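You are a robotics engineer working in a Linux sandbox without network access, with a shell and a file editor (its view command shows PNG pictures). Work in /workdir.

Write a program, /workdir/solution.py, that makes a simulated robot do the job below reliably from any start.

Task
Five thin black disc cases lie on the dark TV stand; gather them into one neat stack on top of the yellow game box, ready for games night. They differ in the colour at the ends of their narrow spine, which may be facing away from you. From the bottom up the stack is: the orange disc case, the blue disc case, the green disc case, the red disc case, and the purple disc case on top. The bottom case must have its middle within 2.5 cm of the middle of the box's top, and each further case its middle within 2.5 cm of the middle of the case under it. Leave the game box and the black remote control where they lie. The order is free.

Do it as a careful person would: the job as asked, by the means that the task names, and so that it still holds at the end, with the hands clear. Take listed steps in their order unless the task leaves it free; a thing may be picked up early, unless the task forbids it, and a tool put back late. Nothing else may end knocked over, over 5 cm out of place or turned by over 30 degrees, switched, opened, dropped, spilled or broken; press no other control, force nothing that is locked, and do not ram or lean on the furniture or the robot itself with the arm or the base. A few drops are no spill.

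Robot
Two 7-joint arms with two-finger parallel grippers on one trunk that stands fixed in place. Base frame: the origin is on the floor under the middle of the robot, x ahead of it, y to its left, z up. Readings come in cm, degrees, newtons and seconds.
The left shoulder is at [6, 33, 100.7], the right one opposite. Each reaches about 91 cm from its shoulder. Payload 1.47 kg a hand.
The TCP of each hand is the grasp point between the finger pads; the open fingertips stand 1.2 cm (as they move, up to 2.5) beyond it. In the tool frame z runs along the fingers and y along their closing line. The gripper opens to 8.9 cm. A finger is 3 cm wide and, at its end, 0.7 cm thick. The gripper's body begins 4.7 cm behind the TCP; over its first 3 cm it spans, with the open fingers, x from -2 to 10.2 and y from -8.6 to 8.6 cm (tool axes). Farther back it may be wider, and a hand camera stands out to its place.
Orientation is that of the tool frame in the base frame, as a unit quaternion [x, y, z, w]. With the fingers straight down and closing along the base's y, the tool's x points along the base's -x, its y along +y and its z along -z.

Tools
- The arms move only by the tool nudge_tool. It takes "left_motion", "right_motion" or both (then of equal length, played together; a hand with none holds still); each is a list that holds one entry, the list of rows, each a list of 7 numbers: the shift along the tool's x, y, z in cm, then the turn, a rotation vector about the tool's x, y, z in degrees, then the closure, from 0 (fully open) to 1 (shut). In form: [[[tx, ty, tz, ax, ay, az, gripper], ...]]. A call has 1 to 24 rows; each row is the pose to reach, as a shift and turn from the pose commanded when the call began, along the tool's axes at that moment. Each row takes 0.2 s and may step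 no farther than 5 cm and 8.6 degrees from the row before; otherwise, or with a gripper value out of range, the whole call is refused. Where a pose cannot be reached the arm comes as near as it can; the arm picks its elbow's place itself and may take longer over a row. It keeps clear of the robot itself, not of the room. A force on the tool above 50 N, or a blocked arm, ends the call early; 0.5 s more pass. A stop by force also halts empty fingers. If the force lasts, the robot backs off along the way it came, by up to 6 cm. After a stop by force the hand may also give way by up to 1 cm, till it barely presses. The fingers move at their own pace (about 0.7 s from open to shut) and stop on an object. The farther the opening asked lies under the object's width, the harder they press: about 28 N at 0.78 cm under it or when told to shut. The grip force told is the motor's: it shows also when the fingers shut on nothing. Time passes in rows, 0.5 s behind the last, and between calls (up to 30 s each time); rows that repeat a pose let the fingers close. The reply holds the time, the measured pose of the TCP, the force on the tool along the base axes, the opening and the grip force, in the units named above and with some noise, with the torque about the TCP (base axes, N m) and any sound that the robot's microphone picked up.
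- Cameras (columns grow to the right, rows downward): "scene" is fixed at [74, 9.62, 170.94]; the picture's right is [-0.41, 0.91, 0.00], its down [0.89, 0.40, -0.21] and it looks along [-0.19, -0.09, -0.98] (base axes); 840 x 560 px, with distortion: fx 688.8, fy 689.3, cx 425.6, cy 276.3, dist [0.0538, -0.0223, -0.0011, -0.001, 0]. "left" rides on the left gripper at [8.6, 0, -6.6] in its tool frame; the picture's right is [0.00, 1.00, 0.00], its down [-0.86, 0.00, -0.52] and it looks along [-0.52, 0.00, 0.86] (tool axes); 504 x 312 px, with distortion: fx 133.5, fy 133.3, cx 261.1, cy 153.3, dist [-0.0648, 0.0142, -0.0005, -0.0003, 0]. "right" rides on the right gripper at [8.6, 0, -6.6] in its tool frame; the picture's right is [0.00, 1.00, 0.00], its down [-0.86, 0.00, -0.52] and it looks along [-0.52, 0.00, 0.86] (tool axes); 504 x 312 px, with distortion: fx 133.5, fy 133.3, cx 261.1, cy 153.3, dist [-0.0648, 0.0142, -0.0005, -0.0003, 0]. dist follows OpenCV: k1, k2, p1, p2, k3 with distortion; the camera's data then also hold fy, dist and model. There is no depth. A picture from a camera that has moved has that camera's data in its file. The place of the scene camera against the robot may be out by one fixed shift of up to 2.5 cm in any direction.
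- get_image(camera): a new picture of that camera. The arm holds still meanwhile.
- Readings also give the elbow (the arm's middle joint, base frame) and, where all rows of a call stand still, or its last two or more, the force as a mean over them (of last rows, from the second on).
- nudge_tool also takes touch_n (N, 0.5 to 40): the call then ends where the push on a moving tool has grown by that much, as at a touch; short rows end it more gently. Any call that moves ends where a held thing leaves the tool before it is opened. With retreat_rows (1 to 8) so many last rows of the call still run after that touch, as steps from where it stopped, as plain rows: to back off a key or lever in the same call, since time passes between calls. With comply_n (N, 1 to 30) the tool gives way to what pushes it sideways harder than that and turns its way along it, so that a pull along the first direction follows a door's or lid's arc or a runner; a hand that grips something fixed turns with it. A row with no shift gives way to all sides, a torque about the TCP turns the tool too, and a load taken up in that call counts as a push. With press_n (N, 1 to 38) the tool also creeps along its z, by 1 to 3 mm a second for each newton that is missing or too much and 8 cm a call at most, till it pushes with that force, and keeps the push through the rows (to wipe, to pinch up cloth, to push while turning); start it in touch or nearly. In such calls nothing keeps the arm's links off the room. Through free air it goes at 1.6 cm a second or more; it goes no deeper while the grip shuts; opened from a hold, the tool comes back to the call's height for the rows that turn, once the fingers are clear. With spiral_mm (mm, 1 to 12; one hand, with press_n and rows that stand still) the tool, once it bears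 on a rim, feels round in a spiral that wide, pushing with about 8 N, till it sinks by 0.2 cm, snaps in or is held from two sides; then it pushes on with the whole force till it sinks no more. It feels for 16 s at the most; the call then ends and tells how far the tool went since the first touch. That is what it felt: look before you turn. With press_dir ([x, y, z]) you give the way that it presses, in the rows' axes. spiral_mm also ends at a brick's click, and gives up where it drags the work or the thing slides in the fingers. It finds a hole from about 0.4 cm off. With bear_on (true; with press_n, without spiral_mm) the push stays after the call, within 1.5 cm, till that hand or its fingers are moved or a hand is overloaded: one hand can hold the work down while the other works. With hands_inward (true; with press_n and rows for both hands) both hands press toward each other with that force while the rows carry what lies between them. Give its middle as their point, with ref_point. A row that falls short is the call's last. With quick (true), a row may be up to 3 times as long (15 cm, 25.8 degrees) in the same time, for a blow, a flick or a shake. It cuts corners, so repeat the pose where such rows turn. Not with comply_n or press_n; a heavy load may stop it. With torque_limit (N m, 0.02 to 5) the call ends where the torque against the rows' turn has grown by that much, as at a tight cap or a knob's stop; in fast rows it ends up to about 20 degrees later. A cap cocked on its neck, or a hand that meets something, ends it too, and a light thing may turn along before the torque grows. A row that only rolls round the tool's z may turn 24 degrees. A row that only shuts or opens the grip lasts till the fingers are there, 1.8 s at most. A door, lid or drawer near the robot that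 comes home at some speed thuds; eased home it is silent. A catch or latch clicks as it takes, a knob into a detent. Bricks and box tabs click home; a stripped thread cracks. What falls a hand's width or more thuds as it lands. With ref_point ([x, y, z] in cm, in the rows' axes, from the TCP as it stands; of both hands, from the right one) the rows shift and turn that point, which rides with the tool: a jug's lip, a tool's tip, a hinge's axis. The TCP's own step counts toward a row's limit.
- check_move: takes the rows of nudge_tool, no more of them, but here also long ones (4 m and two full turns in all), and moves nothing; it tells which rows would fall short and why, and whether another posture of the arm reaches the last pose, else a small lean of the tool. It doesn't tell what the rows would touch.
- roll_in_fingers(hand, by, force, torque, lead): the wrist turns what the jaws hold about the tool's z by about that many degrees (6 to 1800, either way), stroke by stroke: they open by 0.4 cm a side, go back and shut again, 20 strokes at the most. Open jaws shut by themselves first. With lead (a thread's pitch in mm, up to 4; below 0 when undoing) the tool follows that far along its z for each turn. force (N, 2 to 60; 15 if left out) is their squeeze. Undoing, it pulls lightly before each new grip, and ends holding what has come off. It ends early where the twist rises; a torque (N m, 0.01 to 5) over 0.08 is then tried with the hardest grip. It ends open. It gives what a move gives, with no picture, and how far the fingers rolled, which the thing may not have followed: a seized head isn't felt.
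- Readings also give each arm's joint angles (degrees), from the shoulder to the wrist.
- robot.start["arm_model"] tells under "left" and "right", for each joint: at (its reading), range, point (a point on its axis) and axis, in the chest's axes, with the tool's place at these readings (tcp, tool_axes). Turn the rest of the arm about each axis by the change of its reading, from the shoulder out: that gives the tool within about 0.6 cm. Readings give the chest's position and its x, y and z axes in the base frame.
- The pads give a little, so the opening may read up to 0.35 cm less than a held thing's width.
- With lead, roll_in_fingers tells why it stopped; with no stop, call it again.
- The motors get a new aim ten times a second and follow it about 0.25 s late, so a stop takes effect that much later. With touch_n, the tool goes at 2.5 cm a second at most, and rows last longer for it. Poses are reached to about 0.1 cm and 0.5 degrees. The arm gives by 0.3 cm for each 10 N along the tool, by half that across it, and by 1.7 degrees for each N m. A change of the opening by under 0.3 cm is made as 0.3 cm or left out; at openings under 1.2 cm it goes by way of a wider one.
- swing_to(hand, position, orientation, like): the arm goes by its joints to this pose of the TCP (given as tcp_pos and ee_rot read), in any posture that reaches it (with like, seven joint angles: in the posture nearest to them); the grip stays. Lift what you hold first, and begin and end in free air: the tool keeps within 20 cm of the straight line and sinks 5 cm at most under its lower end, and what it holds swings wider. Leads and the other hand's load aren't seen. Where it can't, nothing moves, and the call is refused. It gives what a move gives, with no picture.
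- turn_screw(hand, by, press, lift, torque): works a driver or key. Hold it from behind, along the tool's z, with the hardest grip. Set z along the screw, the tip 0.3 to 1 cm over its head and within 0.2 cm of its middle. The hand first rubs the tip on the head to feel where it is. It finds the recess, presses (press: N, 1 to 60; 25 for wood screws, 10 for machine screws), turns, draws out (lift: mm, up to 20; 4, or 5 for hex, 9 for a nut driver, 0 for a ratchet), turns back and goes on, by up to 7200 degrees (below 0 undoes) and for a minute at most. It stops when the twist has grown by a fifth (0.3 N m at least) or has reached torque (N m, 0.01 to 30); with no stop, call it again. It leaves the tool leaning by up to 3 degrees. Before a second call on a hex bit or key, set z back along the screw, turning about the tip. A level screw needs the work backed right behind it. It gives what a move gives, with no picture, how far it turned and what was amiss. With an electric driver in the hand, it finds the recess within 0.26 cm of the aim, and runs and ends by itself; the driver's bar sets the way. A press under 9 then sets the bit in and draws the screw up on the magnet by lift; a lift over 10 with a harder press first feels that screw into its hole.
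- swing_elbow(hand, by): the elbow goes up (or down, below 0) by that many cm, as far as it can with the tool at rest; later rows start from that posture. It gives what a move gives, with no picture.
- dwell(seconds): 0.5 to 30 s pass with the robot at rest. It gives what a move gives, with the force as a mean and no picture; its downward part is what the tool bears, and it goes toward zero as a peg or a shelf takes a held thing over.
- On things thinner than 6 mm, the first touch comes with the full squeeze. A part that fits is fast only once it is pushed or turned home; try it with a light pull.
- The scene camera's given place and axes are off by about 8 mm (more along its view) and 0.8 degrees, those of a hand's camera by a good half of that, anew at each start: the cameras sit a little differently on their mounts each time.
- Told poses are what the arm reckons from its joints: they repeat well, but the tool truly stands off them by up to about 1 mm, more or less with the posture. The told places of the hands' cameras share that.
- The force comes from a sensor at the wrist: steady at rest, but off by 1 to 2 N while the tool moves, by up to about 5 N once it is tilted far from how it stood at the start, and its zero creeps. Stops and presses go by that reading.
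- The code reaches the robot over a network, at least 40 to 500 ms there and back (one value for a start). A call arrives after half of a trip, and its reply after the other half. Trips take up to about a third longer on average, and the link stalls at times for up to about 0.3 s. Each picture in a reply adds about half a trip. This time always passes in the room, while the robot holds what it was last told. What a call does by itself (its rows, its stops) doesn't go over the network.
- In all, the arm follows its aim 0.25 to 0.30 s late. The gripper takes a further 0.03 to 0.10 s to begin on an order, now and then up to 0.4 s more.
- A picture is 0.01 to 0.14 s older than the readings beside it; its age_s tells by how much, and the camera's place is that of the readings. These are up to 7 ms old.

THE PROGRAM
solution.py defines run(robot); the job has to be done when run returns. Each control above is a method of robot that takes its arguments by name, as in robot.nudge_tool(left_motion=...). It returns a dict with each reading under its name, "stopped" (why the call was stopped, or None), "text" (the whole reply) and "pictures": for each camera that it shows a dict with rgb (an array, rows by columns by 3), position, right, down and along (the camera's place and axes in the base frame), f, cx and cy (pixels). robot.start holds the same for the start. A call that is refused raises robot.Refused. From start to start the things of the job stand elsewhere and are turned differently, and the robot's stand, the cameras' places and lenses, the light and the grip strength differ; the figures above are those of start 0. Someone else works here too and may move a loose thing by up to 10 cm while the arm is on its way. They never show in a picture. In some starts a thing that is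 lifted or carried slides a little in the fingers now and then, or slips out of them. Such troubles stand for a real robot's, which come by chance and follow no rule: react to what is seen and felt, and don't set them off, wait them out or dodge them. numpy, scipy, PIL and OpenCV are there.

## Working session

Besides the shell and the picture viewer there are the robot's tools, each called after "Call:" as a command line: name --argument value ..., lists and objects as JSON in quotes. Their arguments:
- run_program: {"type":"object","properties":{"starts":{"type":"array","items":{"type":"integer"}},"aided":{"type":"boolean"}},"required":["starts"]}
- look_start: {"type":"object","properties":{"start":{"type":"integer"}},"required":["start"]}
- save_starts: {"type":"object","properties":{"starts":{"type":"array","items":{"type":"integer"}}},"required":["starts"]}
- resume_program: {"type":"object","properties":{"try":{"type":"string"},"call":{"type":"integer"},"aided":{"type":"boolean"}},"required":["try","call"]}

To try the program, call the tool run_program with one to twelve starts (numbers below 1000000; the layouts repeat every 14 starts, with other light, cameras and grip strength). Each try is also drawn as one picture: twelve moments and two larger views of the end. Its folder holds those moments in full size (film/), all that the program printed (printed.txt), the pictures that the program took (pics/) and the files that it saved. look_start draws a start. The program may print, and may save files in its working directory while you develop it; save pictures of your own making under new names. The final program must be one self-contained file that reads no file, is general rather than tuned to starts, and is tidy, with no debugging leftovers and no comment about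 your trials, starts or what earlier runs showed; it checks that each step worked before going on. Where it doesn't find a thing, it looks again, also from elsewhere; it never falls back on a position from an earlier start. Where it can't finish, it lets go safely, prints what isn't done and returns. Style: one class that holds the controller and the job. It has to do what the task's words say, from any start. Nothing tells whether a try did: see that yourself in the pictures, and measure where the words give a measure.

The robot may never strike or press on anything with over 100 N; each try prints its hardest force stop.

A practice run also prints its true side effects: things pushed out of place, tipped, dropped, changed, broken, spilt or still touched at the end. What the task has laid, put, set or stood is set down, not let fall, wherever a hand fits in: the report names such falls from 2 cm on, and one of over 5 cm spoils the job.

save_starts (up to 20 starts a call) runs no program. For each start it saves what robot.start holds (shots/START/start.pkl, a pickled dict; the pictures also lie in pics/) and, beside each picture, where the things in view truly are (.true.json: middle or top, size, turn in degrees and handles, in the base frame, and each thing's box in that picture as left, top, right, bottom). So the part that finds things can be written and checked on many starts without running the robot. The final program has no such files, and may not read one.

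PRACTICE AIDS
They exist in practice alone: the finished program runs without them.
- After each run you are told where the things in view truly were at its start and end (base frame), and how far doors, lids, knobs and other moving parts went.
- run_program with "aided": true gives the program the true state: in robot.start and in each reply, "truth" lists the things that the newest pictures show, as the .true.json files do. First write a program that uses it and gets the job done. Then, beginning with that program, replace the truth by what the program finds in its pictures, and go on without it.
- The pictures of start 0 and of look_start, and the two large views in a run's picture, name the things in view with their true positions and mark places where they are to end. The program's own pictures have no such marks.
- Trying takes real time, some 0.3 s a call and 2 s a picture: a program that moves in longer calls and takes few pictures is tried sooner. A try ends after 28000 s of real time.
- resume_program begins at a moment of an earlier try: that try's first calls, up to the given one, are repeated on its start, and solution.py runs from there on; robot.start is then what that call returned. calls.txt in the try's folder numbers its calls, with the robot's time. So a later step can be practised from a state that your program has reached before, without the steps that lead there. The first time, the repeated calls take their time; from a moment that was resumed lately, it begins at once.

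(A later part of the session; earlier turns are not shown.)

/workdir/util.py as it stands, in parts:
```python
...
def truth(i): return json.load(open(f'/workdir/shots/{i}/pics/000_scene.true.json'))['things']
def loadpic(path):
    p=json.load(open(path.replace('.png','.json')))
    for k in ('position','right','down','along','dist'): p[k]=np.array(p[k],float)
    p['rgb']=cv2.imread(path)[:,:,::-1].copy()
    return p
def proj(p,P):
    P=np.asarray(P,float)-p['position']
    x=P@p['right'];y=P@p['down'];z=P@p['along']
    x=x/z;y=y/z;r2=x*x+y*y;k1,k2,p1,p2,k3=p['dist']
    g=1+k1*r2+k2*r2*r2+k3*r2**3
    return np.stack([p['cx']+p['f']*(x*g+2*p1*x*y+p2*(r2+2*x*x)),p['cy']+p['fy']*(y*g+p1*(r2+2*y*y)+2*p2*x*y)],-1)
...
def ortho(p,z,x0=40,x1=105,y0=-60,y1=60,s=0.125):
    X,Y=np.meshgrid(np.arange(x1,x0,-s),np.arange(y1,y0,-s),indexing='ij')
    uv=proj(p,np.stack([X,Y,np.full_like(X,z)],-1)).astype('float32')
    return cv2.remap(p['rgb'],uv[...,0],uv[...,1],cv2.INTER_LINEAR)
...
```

Call:
run_program --starts '[124,125,126,127,128,129,130]'

```text
start 124: the program ran to its end; ended at 454 s after 226 calls; force stops 0; side effects: none; picture: runs/024_start124/film.png
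truly, at the start (base frame, cm): disc case middle [63.0, -3.3, 68.3], turned 90.0 degrees; board game box middle [81.4, -0.3, 70.1], turned -78.0 degrees; disc case middle [63.0, 15.7, 68.3], turned 90.0 degrees; disc case middle [63.0, -22.3, 68.3], turned 90.0 degrees; disc case middle [63.0, -40.3, 68.3], turned -90.0 degrees; disc case middle [63.0, 33.7, 68.3], turned 90.0 degrees; remote control middle [87.0, -30.0, 68.5], turned -90.0 degrees
truly, at the end (base frame, cm): disc case middle [81.3, -0.3, 73.3], turned 16.0 degrees; board game box middle [81.4, -0.3, 70.1], turned -78.0 degrees; disc case middle [80.9, -0.2, 74.7], turned 29.0 degrees; disc case middle [81.3, -0.5, 76.1], turned 37.0 degrees; disc case middle [81.3, -0.6, 77.5], turned 25.0 degrees; disc case middle [80.9, -0.2, 78.9], turned 25.0 degrees
truly, parts that move: router front aerial turns from 0 (shut) to 75 (open) degrees: 0 at the start, 0 to 0 on the way, 0 at the end; backup battery power button slides from 0 (shut) to 3 (open) mm: -0 at the start, -0 to -0 on the way, -0 at the end; router power button slides from 0 (shut) to 3 (open) mm: -0 at the start, -0 to -0 on the way, -0 at the end; router pairing button slides from 0 (shut) to 3 (open) mm: -0 at the start, -0 to -0 on the way, -0 at the end; router rear aerial turns from 0 (shut) to 75 (open) degrees: 0 at the start, 0 to 0 on the way, 0 at the end; backup battery test button slides from 0 (shut) to 3 (open) mm: -0 at the start, -0 to -0 on the way, -0 at the end
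The orange case is on the stack.
The blue case is on the stack.
The green case is on the stack.
The red case is on the stack.
The purple case is on the stack.
Done: all five cases are stacked on the box.

start 125: the program ran to its end; ended at 352 s after 225 calls; force stops 0; side effects: none; picture: runs/024_start125/film.png
truly, at the start (base frame, cm): disc case middle [58.0, 1.7, 68.3], turned 90.0 degrees; board game box middle [76.8, 3.1, 70.1], turned 78.0 degrees; disc case middle [58.0, 20.7, 68.3], turned 90.0 degrees; disc case middle [58.0, -17.3, 68.3], turned 90.0 degrees; disc case middle [58.0, -35.3, 68.3], turned -90.0 degrees; disc case middle [58.0, 38.7, 68.3], turned 90.0 degrees
truly, at the end (base frame, cm): disc case middle [76.9, 3.1, 73.3], turned 158.0 degrees; board game box middle [76.8, 3.1, 70.1], turned 78.0 degrees; disc case middle [76.7, 3.1, 74.7], turned 157.0 degrees; disc case middle [77.2, 3.1, 76.1], turned 146.0 degrees; disc case middle [76.9, 3.0, 77.5], turned 70.0 degrees; disc case middle [76.7, 3.1, 78.9], turned 69.0 degrees
truly, parts that move: router front aerial turns from 0 (shut) to 75 (open) degrees: 0 at the start, 0 to 0 on the way, 0 at the end; router rear aerial turns from 0 (shut) to 75 (open) degrees: 0 at the start, 0 to 0 on the way, 0 at the end; backup battery power button slides from 0 (shut) to 3 (open) mm: -0 at the start, -0 to -0 on the way, -0 at the end; backup battery test button slides from 0 (shut) to 3 (open) mm: -0 at the start, -0 to -0 on the way, -0 at the end
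The orange case is on the stack.
The blue case is on the stack.
The green case is on the stack.
The red case is on the stack.
The purple case is on the stack.
Done: all five cases are stacked on the box.

start 126: the program ran to its end; ended at 368 s after 225 calls; force stops 0; side effects: none; picture: runs/024_start126/film.png
truly, at the start (base frame, cm): disc case middle [63.0, 1.7, 68.3], turned 90.0 degrees; board game box middle [84.0, 3.5, 70.1], turned 117.0 degrees; disc case middle [63.0, 20.7, 68.3], turned 90.0 degrees; disc case middle [63.0, -17.3, 68.3], turned 90.0 degrees; disc case middle [63.0, -35.3, 68.3], turned -90.0 degrees; disc case middle [63.0, 38.7, 68.3], turned 90.0 degrees; remote control middle [87.0, -25.0, 68.5], turned -90.0 degrees
truly, at the end (base frame, cm): disc case middle [84.2, 3.6, 73.3], turned 63.0 degrees; board game box middle [84.0, 3.5, 70.1], turned 117.0 degrees; disc case middle [83.8, 3.5, 74.7], turned 91.0 degrees; disc case middle [84.3, 3.4, 76.1], turned 114.0 degrees; disc case middle [84.2, 3.4, 77.5], turned 103.0 degrees; disc case middle [84.0, 3.5, 78.9], turned 103.0 degrees
truly, parts that move: router front aerial turns from 0 (shut) to 75 (open) degrees: 0 at the start, 0 to 0 on the way, 0 at the end; power strip switch slides from 0 (shut) to 12 (open) mm: 12 at the start, 12 to 12 on the way, 12 at the end; backup battery power button slides from 0 (shut) to 3 (open) mm: -0 at the start, -0 to -0 on the way, -0 at the end; backup battery test button slides from 0 (shut) to 3 (open) mm: -0 at the start, -0 to -0 on the way, -0 at the end
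The orange case is on the stack.
The blue case is on the stack.
The green case is on the stack.
The red case is on the stack.
The purple case is on the stack.
Done: all five cases are stacked on the box.

start 127: the program ran to its end; ended at 446 s after 245 calls; force stops 0; side effects: none; picture: runs/024_start127/film.png
truly, at the start (base frame, cm): disc case middle [58.0, 1.7, 68.3], turned 90.0 degrees; board game box middle [82.4, 4.2, 70.1], turned 41.0 degrees; disc case middle [58.0, 20.7, 68.3], turned 90.0 degrees; disc case middle [58.0, -17.3, 68.3], turned 90.0 degrees; disc case middle [58.0, -35.3, 68.3], turned -90.0 degrees; disc case middle [58.0, 38.7, 68.3], turned 90.0 degrees; remote control middle [82.0, -25.0, 68.5], turned -90.0 degrees
truly, at the end (base frame, cm): disc case middle [82.3, 4.2, 73.3], turned -128.0 degrees; board game box middle [82.4, 4.2, 70.1], turned 41.0 degrees; disc case middle [82.2, 4.3, 74.7], turned -130.0 degrees; disc case middle [82.4, 4.1, 76.1], turned -131.0 degrees; disc case middle [82.3, 4.2, 77.5], turned -130.0 degrees; disc case middle [82.2, 4.1, 78.9], turned -130.0 degrees
truly, parts that move: router front aerial turns from 0 (shut) to 75 (open) degrees: 0 at the start, 0 to 0 on the way, 0 at the end; router power button slides from 0 (shut) to 3 (open) mm: -0 at the start, -0 to -0 on the way, -0 at the end; backup battery power button slides from 0 (shut) to 3 (open) mm: -0 at the start, -0 to -0 on the way, -0 at the end; router pairing button slides from 0 (shut) to 3 (open) mm: -0 at the start, -0 to -0 on the way, -0 at the end; backup battery test button slides from 0 (shut) to 3 (open) mm: -0 at the start, -0 to -0 on the way, -0 at the end
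Setback: the left hand fell short of [61.  -3.8 75.5].
The orange case is on the stack.
The blue case is on the stack.
The green case is on the stack.
The red case is on the stack.
The purple case is on the stack.
Done: all five cases are stacked on the box.

start 128: the program ran to its end; ended at 375 s after 225 calls; force stops 0; side effects: none; picture: runs/024_start128/film.png
truly, at the start (base frame, cm): disc case middle [58.0, 1.7, 68.3], turned 90.0 degrees; board game box middle [75.6, 3.4, 70.1], turned 68.0 degrees; disc case middle [58.0, 20.7, 68.3], turned 90.0 degrees; disc case middle [58.0, -17.3, 68.3], turned 90.0 degrees; disc case middle [58.0, -35.3, 68.3], turned -90.0 degrees; disc case middle [58.0, 38.7, 68.3], turned 90.0 degrees; remote control middle [82.0, -25.0, 68.5], turned -90.0 degrees
truly, at the end (base frame, cm): disc case middle [75.4, 3.6, 73.3], turned -19.0 degrees; board game box middle [75.6, 3.4, 70.1], turned 68.0 degrees; disc case middle [75.4, 3.6, 74.7], turned -67.0 degrees; disc case middle [75.1, 3.4, 76.1], turned -65.0 degrees; disc case middle [75.0, 3.5, 77.5], turned -113.0 degrees; disc case middle [75.2, 3.7, 78.9], turned -113.0 degrees
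truly, parts that move: router front aerial turns from 0 (shut) to 75 (open) degrees: 0 at the start, 0 to 0 on the way, 0 at the end; backup battery power button slides from 0 (shut) to 3 (open) mm: -0 at the start, -0 to -0 on the way, -0 at the end; backup battery test button slides from 0 (shut) to 3 (open) mm: -0 at the start, -0 to -0 on the way, -0 at the end
The orange case is on the stack.
The blue case is on the stack.
The green case is on the stack.
The red case is on the stack.
The purple case is on the stack.
Done: all five cases are stacked on the box.

start 129: the program ran to its end; ended at 390 s after 236 calls; force stops 0; side effects: none; picture: runs/024_start129/film.png
truly, at the start (base frame, cm): disc case middle [58.0, -3.3, 68.3], turned 90.0 degrees; board game box middle [79.0, -2.0, 70.1], turned 142.0 degrees; disc case middle [58.0, 15.7, 68.3], turned 90.0 degrees; disc case middle [58.0, -22.3, 68.3], turned 90.0 degrees; disc case middle [58.0, -40.3, 68.3], turned -90.0 degrees; disc case middle [58.0, 33.7, 68.3], turned 90.0 degrees; remote control middle [82.0, -30.0, 68.5], turned -90.0 degrees
truly, at the end (base frame, cm): disc case middle [79.2, -2.0, 73.3], turned -117.0 degrees; board game box middle [79.0, -2.0, 70.1], turned 142.0 degrees; disc case middle [79.2, -1.9, 74.7], turned -115.0 degrees; disc case middle [79.1, -1.8, 76.1], turned -115.0 degrees; disc case middle [78.9, -2.2, 77.5], turned -115.0 degrees; disc case middle [79.0, -2.1, 78.9], turned -115.0 degrees
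truly, parts that move: router front aerial turns from 0 (shut) to 75 (open) degrees: 0 at the start, 0 to 0 on the way, 0 at the end; router power button slides from 0 (shut) to 3 (open) mm: -0 at the start, -0 to -0 on the way, -0 at the end; router pairing button slides from 0 (shut) to 3 (open) mm: -0 at the start, -0 to -0 on the way, -0 at the end; backup battery power button slides from 0 (shut) to 3 (open) mm: -0 at the start, -0 to -0 on the way, -0 at the end; backup battery test button slides from 0 (shut) to 3 (open) mm: -0 at the start, -0 to -0 on the way, -0 at the end
The orange case is on the stack.
The blue case is on the stack.
The green case is on the stack.
The red case is on the stack.
The purple case is on the stack.
Done: all five cases are stacked on the box.

start 130: the program ran to its end; ended at 385 s after 225 calls; force stops 0; side effects: none; picture: runs/024_start130/film.png
truly, at the start (base frame, cm): disc case middle [58.0, 1.7, 68.3], turned 90.0 degrees; board game box middle [81.3, 6.2, 70.1], turned -132.0 degrees; disc case middle [58.0, 20.7, 68.3], turned 90.0 degrees; disc case middle [58.0, -17.3, 68.3], turned 90.0 degrees; disc case middle [58.0, -35.3, 68.3], turned -90.0 degrees; disc case middle [58.0, 38.7, 68.3], turned 90.0 degrees; remote control middle [82.0, -25.0, 68.5], turned -90.0 degrees
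truly, at the end (base frame, cm): disc case middle [81.2, 6.4, 73.3], turned -59.0 degrees; board game box middle [81.3, 6.2, 70.1], turned -132.0 degrees; disc case middle [81.3, 6.1, 74.7], turned -53.0 degrees; disc case middle [81.3, 6.0, 76.1], turned -51.0 degrees; disc case middle [81.0, 6.0, 77.5], turned -66.0 degrees; disc case middle [81.0, 6.2, 78.9], turned -66.0 degrees
truly, parts that move: router front aerial turns from 0 (shut) to 75 (open) degrees: 0 at the start, 0 to 0 on the way, 0 at the end; backup battery power button slides from 0 (shut) to 3 (open) mm: -0 at the start, -0 to -0 on the way, -0 at the end; backup battery test button slides from 0 (shut) to 3 (open) mm: -0 at the start, -0 to -0 on the way, -0 at the end
The orange case is on the stack.
The blue case is on the stack.
The green case is on the stack.
The red case is on the stack.
The purple case is on the stack.
Done: all five cases are stacked on the box.
```

View /workdir/runs/024_start127/film.png

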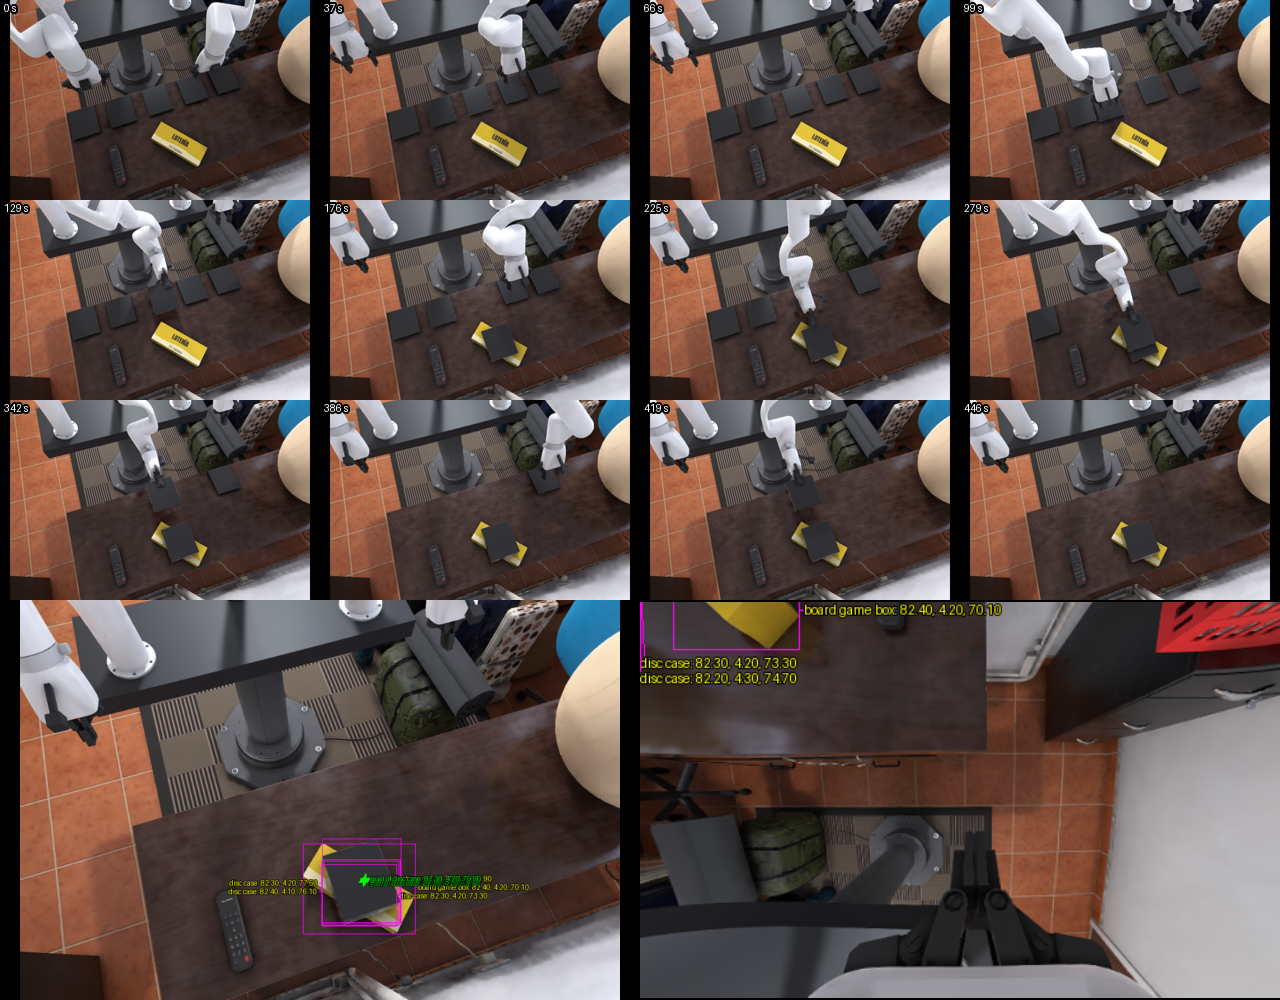

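Call:
run_program --starts '[131,132,133,134,135,136,137]'

```text
start 131: the program ran to its end; ended at 381 s after 226 calls; force stops 0; side effects: none; picture: runs/025_start131/film.png
truly, at the start (base frame, cm): disc case middle [63.0, -3.3, 68.3], turned 90.0 degrees; board game box middle [80.8, -1.2, 70.1], turned 104.0 degrees; disc case middle [63.0, 15.7, 68.3], turned 90.0 degrees; disc case middle [63.0, -22.3, 68.3], turned 90.0 degrees; disc case middle [63.0, -40.3, 68.3], turned -90.0 degrees; disc case middle [63.0, 33.7, 68.3], turned 90.0 degrees
truly, at the end (base frame, cm): disc case middle [80.9, -1.2, 73.3], turned -121.0 degrees; board game box middle [80.8, -1.2, 70.1], turned 104.0 degrees; disc case middle [80.8, -1.1, 74.7], turned -104.0 degrees; disc case middle [80.9, -1.1, 76.1], turned -106.0 degrees; disc case middle [80.8, -1.1, 77.5], turned -105.0 degrees; disc case middle [80.7, -1.2, 78.9], turned -105.0 degrees
truly, parts that move: router front aerial turns from 0 (shut) to 75 (open) degrees: 0 at the start, 0 to 0 on the way, 0 at the end; backup battery power button slides from 0 (shut) to 3 (open) mm: -0 at the start, -0 to -0 on the way, -0 at the end; router power button slides from 0 (shut) to 3 (open) mm: -0 at the start, -0 to -0 on the way, -0 at the end; router pairing button slides from 0 (shut) to 3 (open) mm: -0 at the start, -0 to -0 on the way, -0 at the end; router rear aerial turns from 0 (shut) to 75 (open) degrees: 0 at the start, 0 to 0 on the way, 0 at the end; backup battery test button slides from 0 (shut) to 3 (open) mm: -0 at the start, -0 to -0 on the way, -0 at the end
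The orange case is on the stack.
The blue case is on the stack.
The green case is on the stack.
The red case is on the stack.
The purple case is on the stack.
Done: all five cases are stacked on the box.

start 132: the program ran to its end; ended at 370 s after 235 calls; force stops 0; side effects: none; picture: runs/025_start132/film.png
truly, at the start (base frame, cm): disc case middle [63.0, 1.7, 68.3], turned 90.0 degrees; board game box middle [80.1, 6.3, 70.1], turned -72.0 degrees; disc case middle [63.0, 20.7, 68.3], turned 90.0 degrees; disc case middle [63.0, -17.3, 68.3], turned 90.0 degrees; disc case middle [63.0, -35.3, 68.3], turned -90.0 degrees; disc case middle [63.0, 38.7, 68.3], turned 90.0 degrees
truly, at the end (base frame, cm): disc case middle [80.1, 6.4, 73.3], turned -170.0 degrees; board game box middle [80.1, 6.3, 70.1], turned -72.0 degrees; disc case middle [80.1, 6.4, 74.7], turned -177.0 degrees; disc case middle [80.4, 6.4, 76.1], turned -175.0 degrees; disc case middle [80.4, 6.3, 77.5], turned -165.0 degrees; disc case middle [79.9, 6.4, 78.9], turned -165.0 degrees
truly, parts that move: router front aerial turns from 0 (shut) to 75 (open) degrees: 0 at the start, 0 to 0 on the way, 0 at the end; power strip switch slides from 0 (shut) to 12 (open) mm: 12 at the start, 12 to 12 on the way, 12 at the end; backup battery power button slides from 0 (shut) to 3 (open) mm: -0 at the start, -0 to -0 on the way, -0 at the end; backup battery test button slides from 0 (shut) to 3 (open) mm: -0 at the start, -0 to -0 on the way, -0 at the end
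The orange case is on the stack.
The blue case is on the stack.
The green case is on the stack.
The red case is on the stack.
The purple case is on the stack.
Done: all five cases are stacked on the box.

start 133: the program ran to its end; ended at 373 s after 226 calls; force stops 0; side effects: none; picture: runs/025_start133/film.png
truly, at the start (base frame, cm): disc case middle [58.0, 6.7, 68.3], turned 90.0 degrees; board game box middle [87.5, 9.2, 70.1], turned 63.0 degrees; disc case middle [58.0, 25.7, 68.3], turned 90.0 degrees; disc case middle [58.0, -12.3, 68.3], turned 90.0 degrees; disc case middle [58.0, -30.3, 68.3], turned -90.0 degrees; disc case middle [58.0, 43.7, 68.3], turned 90.0 degrees; remote control middle [82.0, -20.0, 68.5], turned -90.0 degrees
truly, at the end (base frame, cm): disc case middle [87.5, 9.2, 73.3], turned -18.0 degrees; board game box middle [87.5, 9.2, 70.1], turned 63.0 degrees; disc case middle [87.0, 9.4, 74.7], turned 4.0 degrees; disc case middle [87.2, 8.8, 76.1], turned 10.0 degrees; disc case middle [87.1, 9.2, 77.5], turned 0.0 degrees; disc case middle [87.3, 9.1, 78.9], turned 0.0 degrees
truly, parts that move: router front aerial turns from 0 (shut) to 75 (open) degrees: 0 at the start, 0 to 0 on the way, 0 at the end; backup battery power button slides from 0 (shut) to 3 (open) mm: -0 at the start, -0 to -0 on the way, -0 at the end; backup battery test button slides from 0 (shut) to 3 (open) mm: -0 at the start, -0 to -0 on the way, -0 at the end
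The orange case is on the stack.
The blue case is on the stack.
The green case is on the stack.
The red case is on the stack.
The purple case is on the stack.
Done: all five cases are stacked on the box.

start 134: the program ran to its end; ended at 395 s after 225 calls; force stops 0; side effects: none; picture: runs/025_start134/film.png
truly, at the start (base frame, cm): disc case middle [58.0, 1.7, 68.3], turned 90.0 degrees; board game box middle [77.4, 4.0, 70.1], turned 67.0 degrees; disc case middle [58.0, 20.7, 68.3], turned 90.0 degrees; disc case middle [58.0, -17.3, 68.3], turned 90.0 degrees; disc case middle [58.0, -35.3, 68.3], turned -90.0 degrees; disc case middle [58.0, 38.7, 68.3], turned 90.0 degrees; remote control middle [82.0, -25.0, 68.5], turned -90.0 degrees
truly, at the end (base frame, cm): disc case middle [77.3, 4.0, 73.3], turned 39.0 degrees; board game box middle [77.4, 4.0, 70.1], turned 67.0 degrees; disc case middle [77.4, 4.0, 74.7], turned 57.0 degrees; disc case middle [77.4, 4.1, 76.1], turned 59.0 degrees; disc case middle [77.1, 3.8, 77.5], turned 61.0 degrees; disc case middle [77.3, 3.8, 78.9], turned 61.0 degrees
truly, parts that move: router front aerial turns from 0 (shut) to 75 (open) degrees: 0 at the start, 0 to 0 on the way, 0 at the end; backup battery power button slides from 0 (shut) to 3 (open) mm: -0 at the start, -0 to -0 on the way, -0 at the end; backup battery test button slides from 0 (shut) to 3 (open) mm: -0 at the start, -0 to -0 on the way, -0 at the end
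The orange case is on the stack.
The blue case is on the stack.
The green case is on the stack.
The red case is on the stack.
The purple case is on the stack.
Done: all five cases are stacked on the box.

start 135: the program ran to its end; ended at 438 s after 251 calls; force stops 0; side effects: none; picture: runs/025_start135/film.png
truly, at the start (base frame, cm): disc case middle [58.0, -3.3, 68.3], turned 90.0 degrees; board game box middle [79.6, 1.1, 70.1], turned -76.0 degrees; disc case middle [58.0, 15.7, 68.3], turned 90.0 degrees; disc case middle [58.0, -22.3, 68.3], turned 90.0 degrees; disc case middle [58.0, -40.3, 68.3], turned -90.0 degrees; disc case middle [58.0, 33.7, 68.3], turned 90.0 degrees; remote control middle [82.0, -30.0, 68.5], turned -90.0 degrees
truly, at the end (base frame, cm): disc case middle [79.4, 1.1, 73.3], turned 19.0 degrees; board game box middle [79.6, 1.1, 70.1], turned -76.0 degrees; disc case middle [79.4, 1.2, 74.7], turned 25.0 degrees; disc case middle [79.2, 1.1, 76.1], turned 30.0 degrees; disc case middle [79.4, 0.8, 77.5], turned 29.0 degrees; disc case middle [78.8, 1.0, 78.9], turned 29.0 degrees
truly, parts that move: router front aerial turns from 0 (shut) to 75 (open) degrees: 0 at the start, 0 to 0 on the way, 0 at the end; backup battery power button slides from 0 (shut) to 3 (open) mm: -0 at the start, -0 to -0 on the way, -0 at the end; router power button slides from 0 (shut) to 3 (open) mm: -0 at the start, -0 to -0 on the way, -0 at the end; router pairing button slides from 0 (shut) to 3 (open) mm: -0 at the start, -0 to -0 on the way, -0 at the end; backup battery test button slides from 0 (shut) to 3 (open) mm: -0 at the start, -0 to -0 on the way, -0 at the end
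The orange case is on the stack.
The blue case is on the stack.
The green case is on the stack.
The red case is on the stack.
The purple case is on the stack.
Done: all five cases are stacked on the box.

start 136: the program ran to its end; ended at 381 s after 235 calls; force stops 0; side effects: none; picture: runs/025_start136/film.png
truly, at the start (base frame, cm): disc case middle [63.0, 6.7, 68.3], turned 90.0 degrees; board game box middle [81.7, 11.2, 70.1], turned 74.0 degrees; disc case middle [63.0, 25.7, 68.3], turned 90.0 degrees; disc case middle [63.0, -12.3, 68.3], turned 90.0 degrees; disc case middle [63.0, -30.3, 68.3], turned -90.0 degrees; disc case middle [63.0, 43.7, 68.3], turned 90.0 degrees; remote control middle [87.0, -20.0, 68.5], turned -90.0 degrees
truly, at the end (base frame, cm): disc case middle [81.7, 11.2, 73.3], turned 0.0 degrees; board game box middle [81.7, 11.2, 70.1], turned 74.0 degrees; disc case middle [81.8, 11.1, 74.7], turned 0.0 degrees; disc case middle [81.4, 11.1, 76.1], turned -74.0 degrees; disc case middle [81.6, 11.0, 77.5], turned -76.0 degrees; disc case middle [81.6, 11.5, 78.9], turned -76.0 degrees
truly, parts that move: router front aerial turns from 0 (shut) to 75 (open) degrees: 0 at the start, 0 to 0 on the way, 0 at the end; power strip switch slides from 0 (shut) to 12 (open) mm: 12 at the start, 12 to 12 on the way, 12 at the end; backup battery power button slides from 0 (shut) to 3 (open) mm: -0 at the start, -0 to -0 on the way, -0 at the end; backup battery test button slides from 0 (shut) to 3 (open) mm: -0 at the start, -0 to -0 on the way, -0 at the end
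The orange case is on the stack.
The blue case is on the stack.
The green case is on the stack.
The red case is on the stack.
The purple case is on the stack.
Done: all five cases are stacked on the box.

start 137: the program ran to its end; ended at 374 s after 226 calls; force stops 0; side effects: none; picture: runs/025_start137/film.png
truly, at the start (base frame, cm): disc case middle [58.0, -3.3, 68.3], turned 90.0 degrees; board game box middle [74.3, -0.3, 70.1], turned -93.0 degrees; disc case middle [58.0, 15.7, 68.3], turned 90.0 degrees; disc case middle [58.0, -22.3, 68.3], turned 90.0 degrees; disc case middle [58.0, -40.3, 68.3], turned -90.0 degrees; disc case middle [58.0, 33.7, 68.3], turned 90.0 degrees
truly, at the end (base frame, cm): disc case middle [74.3, -0.3, 73.3], turned -178.0 degrees; board game box middle [74.3, -0.3, 70.1], turned -93.0 degrees; disc case middle [74.3, -0.3, 74.7], turned -162.0 degrees; disc case middle [74.5, -0.3, 76.1], turned -151.0 degrees; disc case middle [74.4, -0.3, 77.5], turned -106.0 degrees; disc case middle [74.3, -0.2, 78.9], turned -106.0 degrees
truly, parts that move: router front aerial turns from 0 (shut) to 75 (open) degrees: 0 at the start, 0 to 0 on the way, 0 at the end; router power button slides from 0 (shut) to 3 (open) mm: -0 at the start, -0 to -0 on the way, -0 at the end; router pairing button slides from 0 (shut) to 3 (open) mm: -0 at the start, -0 to -0 on the way, -0 at the end; backup battery power button slides from 0 (shut) to 3 (open) mm: -0 at the start, -0 to -0 on the way, -0 at the end; backup battery test button slides from 0 (shut) to 3 (open) mm: -0 at the start, -0 to -0 on the way, -0 at the end
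The orange case is on the stack.
The blue case is on the stack.
The green case is on the stack.
The red case is on the stack.
The purple case is on the stack.
Done: all five cases are stacked on the box.
```

```bash
cd /workdir && cmp solution.py runs/025_start137/solution.py && cmp solution.py runs/024_start124/solution.py && echo same && python3 - <<'EOF'
from util import *
import glob
tiles=[]
for d in sorted(glob.glob('runs/024_*')+glob.glob('runs/025_*')):
    f=sorted(glob.glob(d+'/pics/*_scene.png'))[-1]
    p=loadpic(f)
    s=int(d.split('start')[1])%14
    b=[t['centre'] for t in truth(s) if 'box' in t['name']][0]
    o=ortho(p,79.6,b[0]-17,b[0]+17,b[1]-17,b[1]+17,0.17)
    o=np.uint8(255*(o/255.)**0.6)
    cv2.putText(o,d[-3:],(3,16),0,0.55,(255,255,255),1)
    tiles.append(o[:200,:200])
top=np.vstack([np.hstack(tiles[:7]),np.hstack(tiles[7:])])
cv2.imwrite('v/ends.png',top[:,:,::-1])
# hand pictures that have the stack in view
row=[]
for d in ['runs/025_start137','runs/025_start134','runs/024_start128','runs/024_start125']:
    s=int(d.split('start')[1])%14
    b=[t['centre'] for t in truth(s) if 'box' in t['name']][0]
    fs=sorted(glob.glob(d+'/pics/*_left.png'))
    best=None
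    for f in fs[-3:]:
        p=loadpic(f)
        Y,Z=np.meshgrid(np.arange(b[1]+11,b[1]-11,-0.065),np.arange(82,68,-0.065))
        P=np.stack([np.full_like(Y,b[0]-7.1),Y,Z],-1)
        uv=proj(p,P).astype('float32')
        o=cv2.remap(p['rgb'],uv[...,0],uv[...,1],cv2.INTER_CUBIC)
        row.append(o)
im=np.vstack([np.hstack(row[i:i+3]) for i in range(0,12,3)])
cv2.imwrite('v/spines.png',np.uint8(255*(im[:,:,::-1]/255.)**0.7))
EOF
```

```text
same
```

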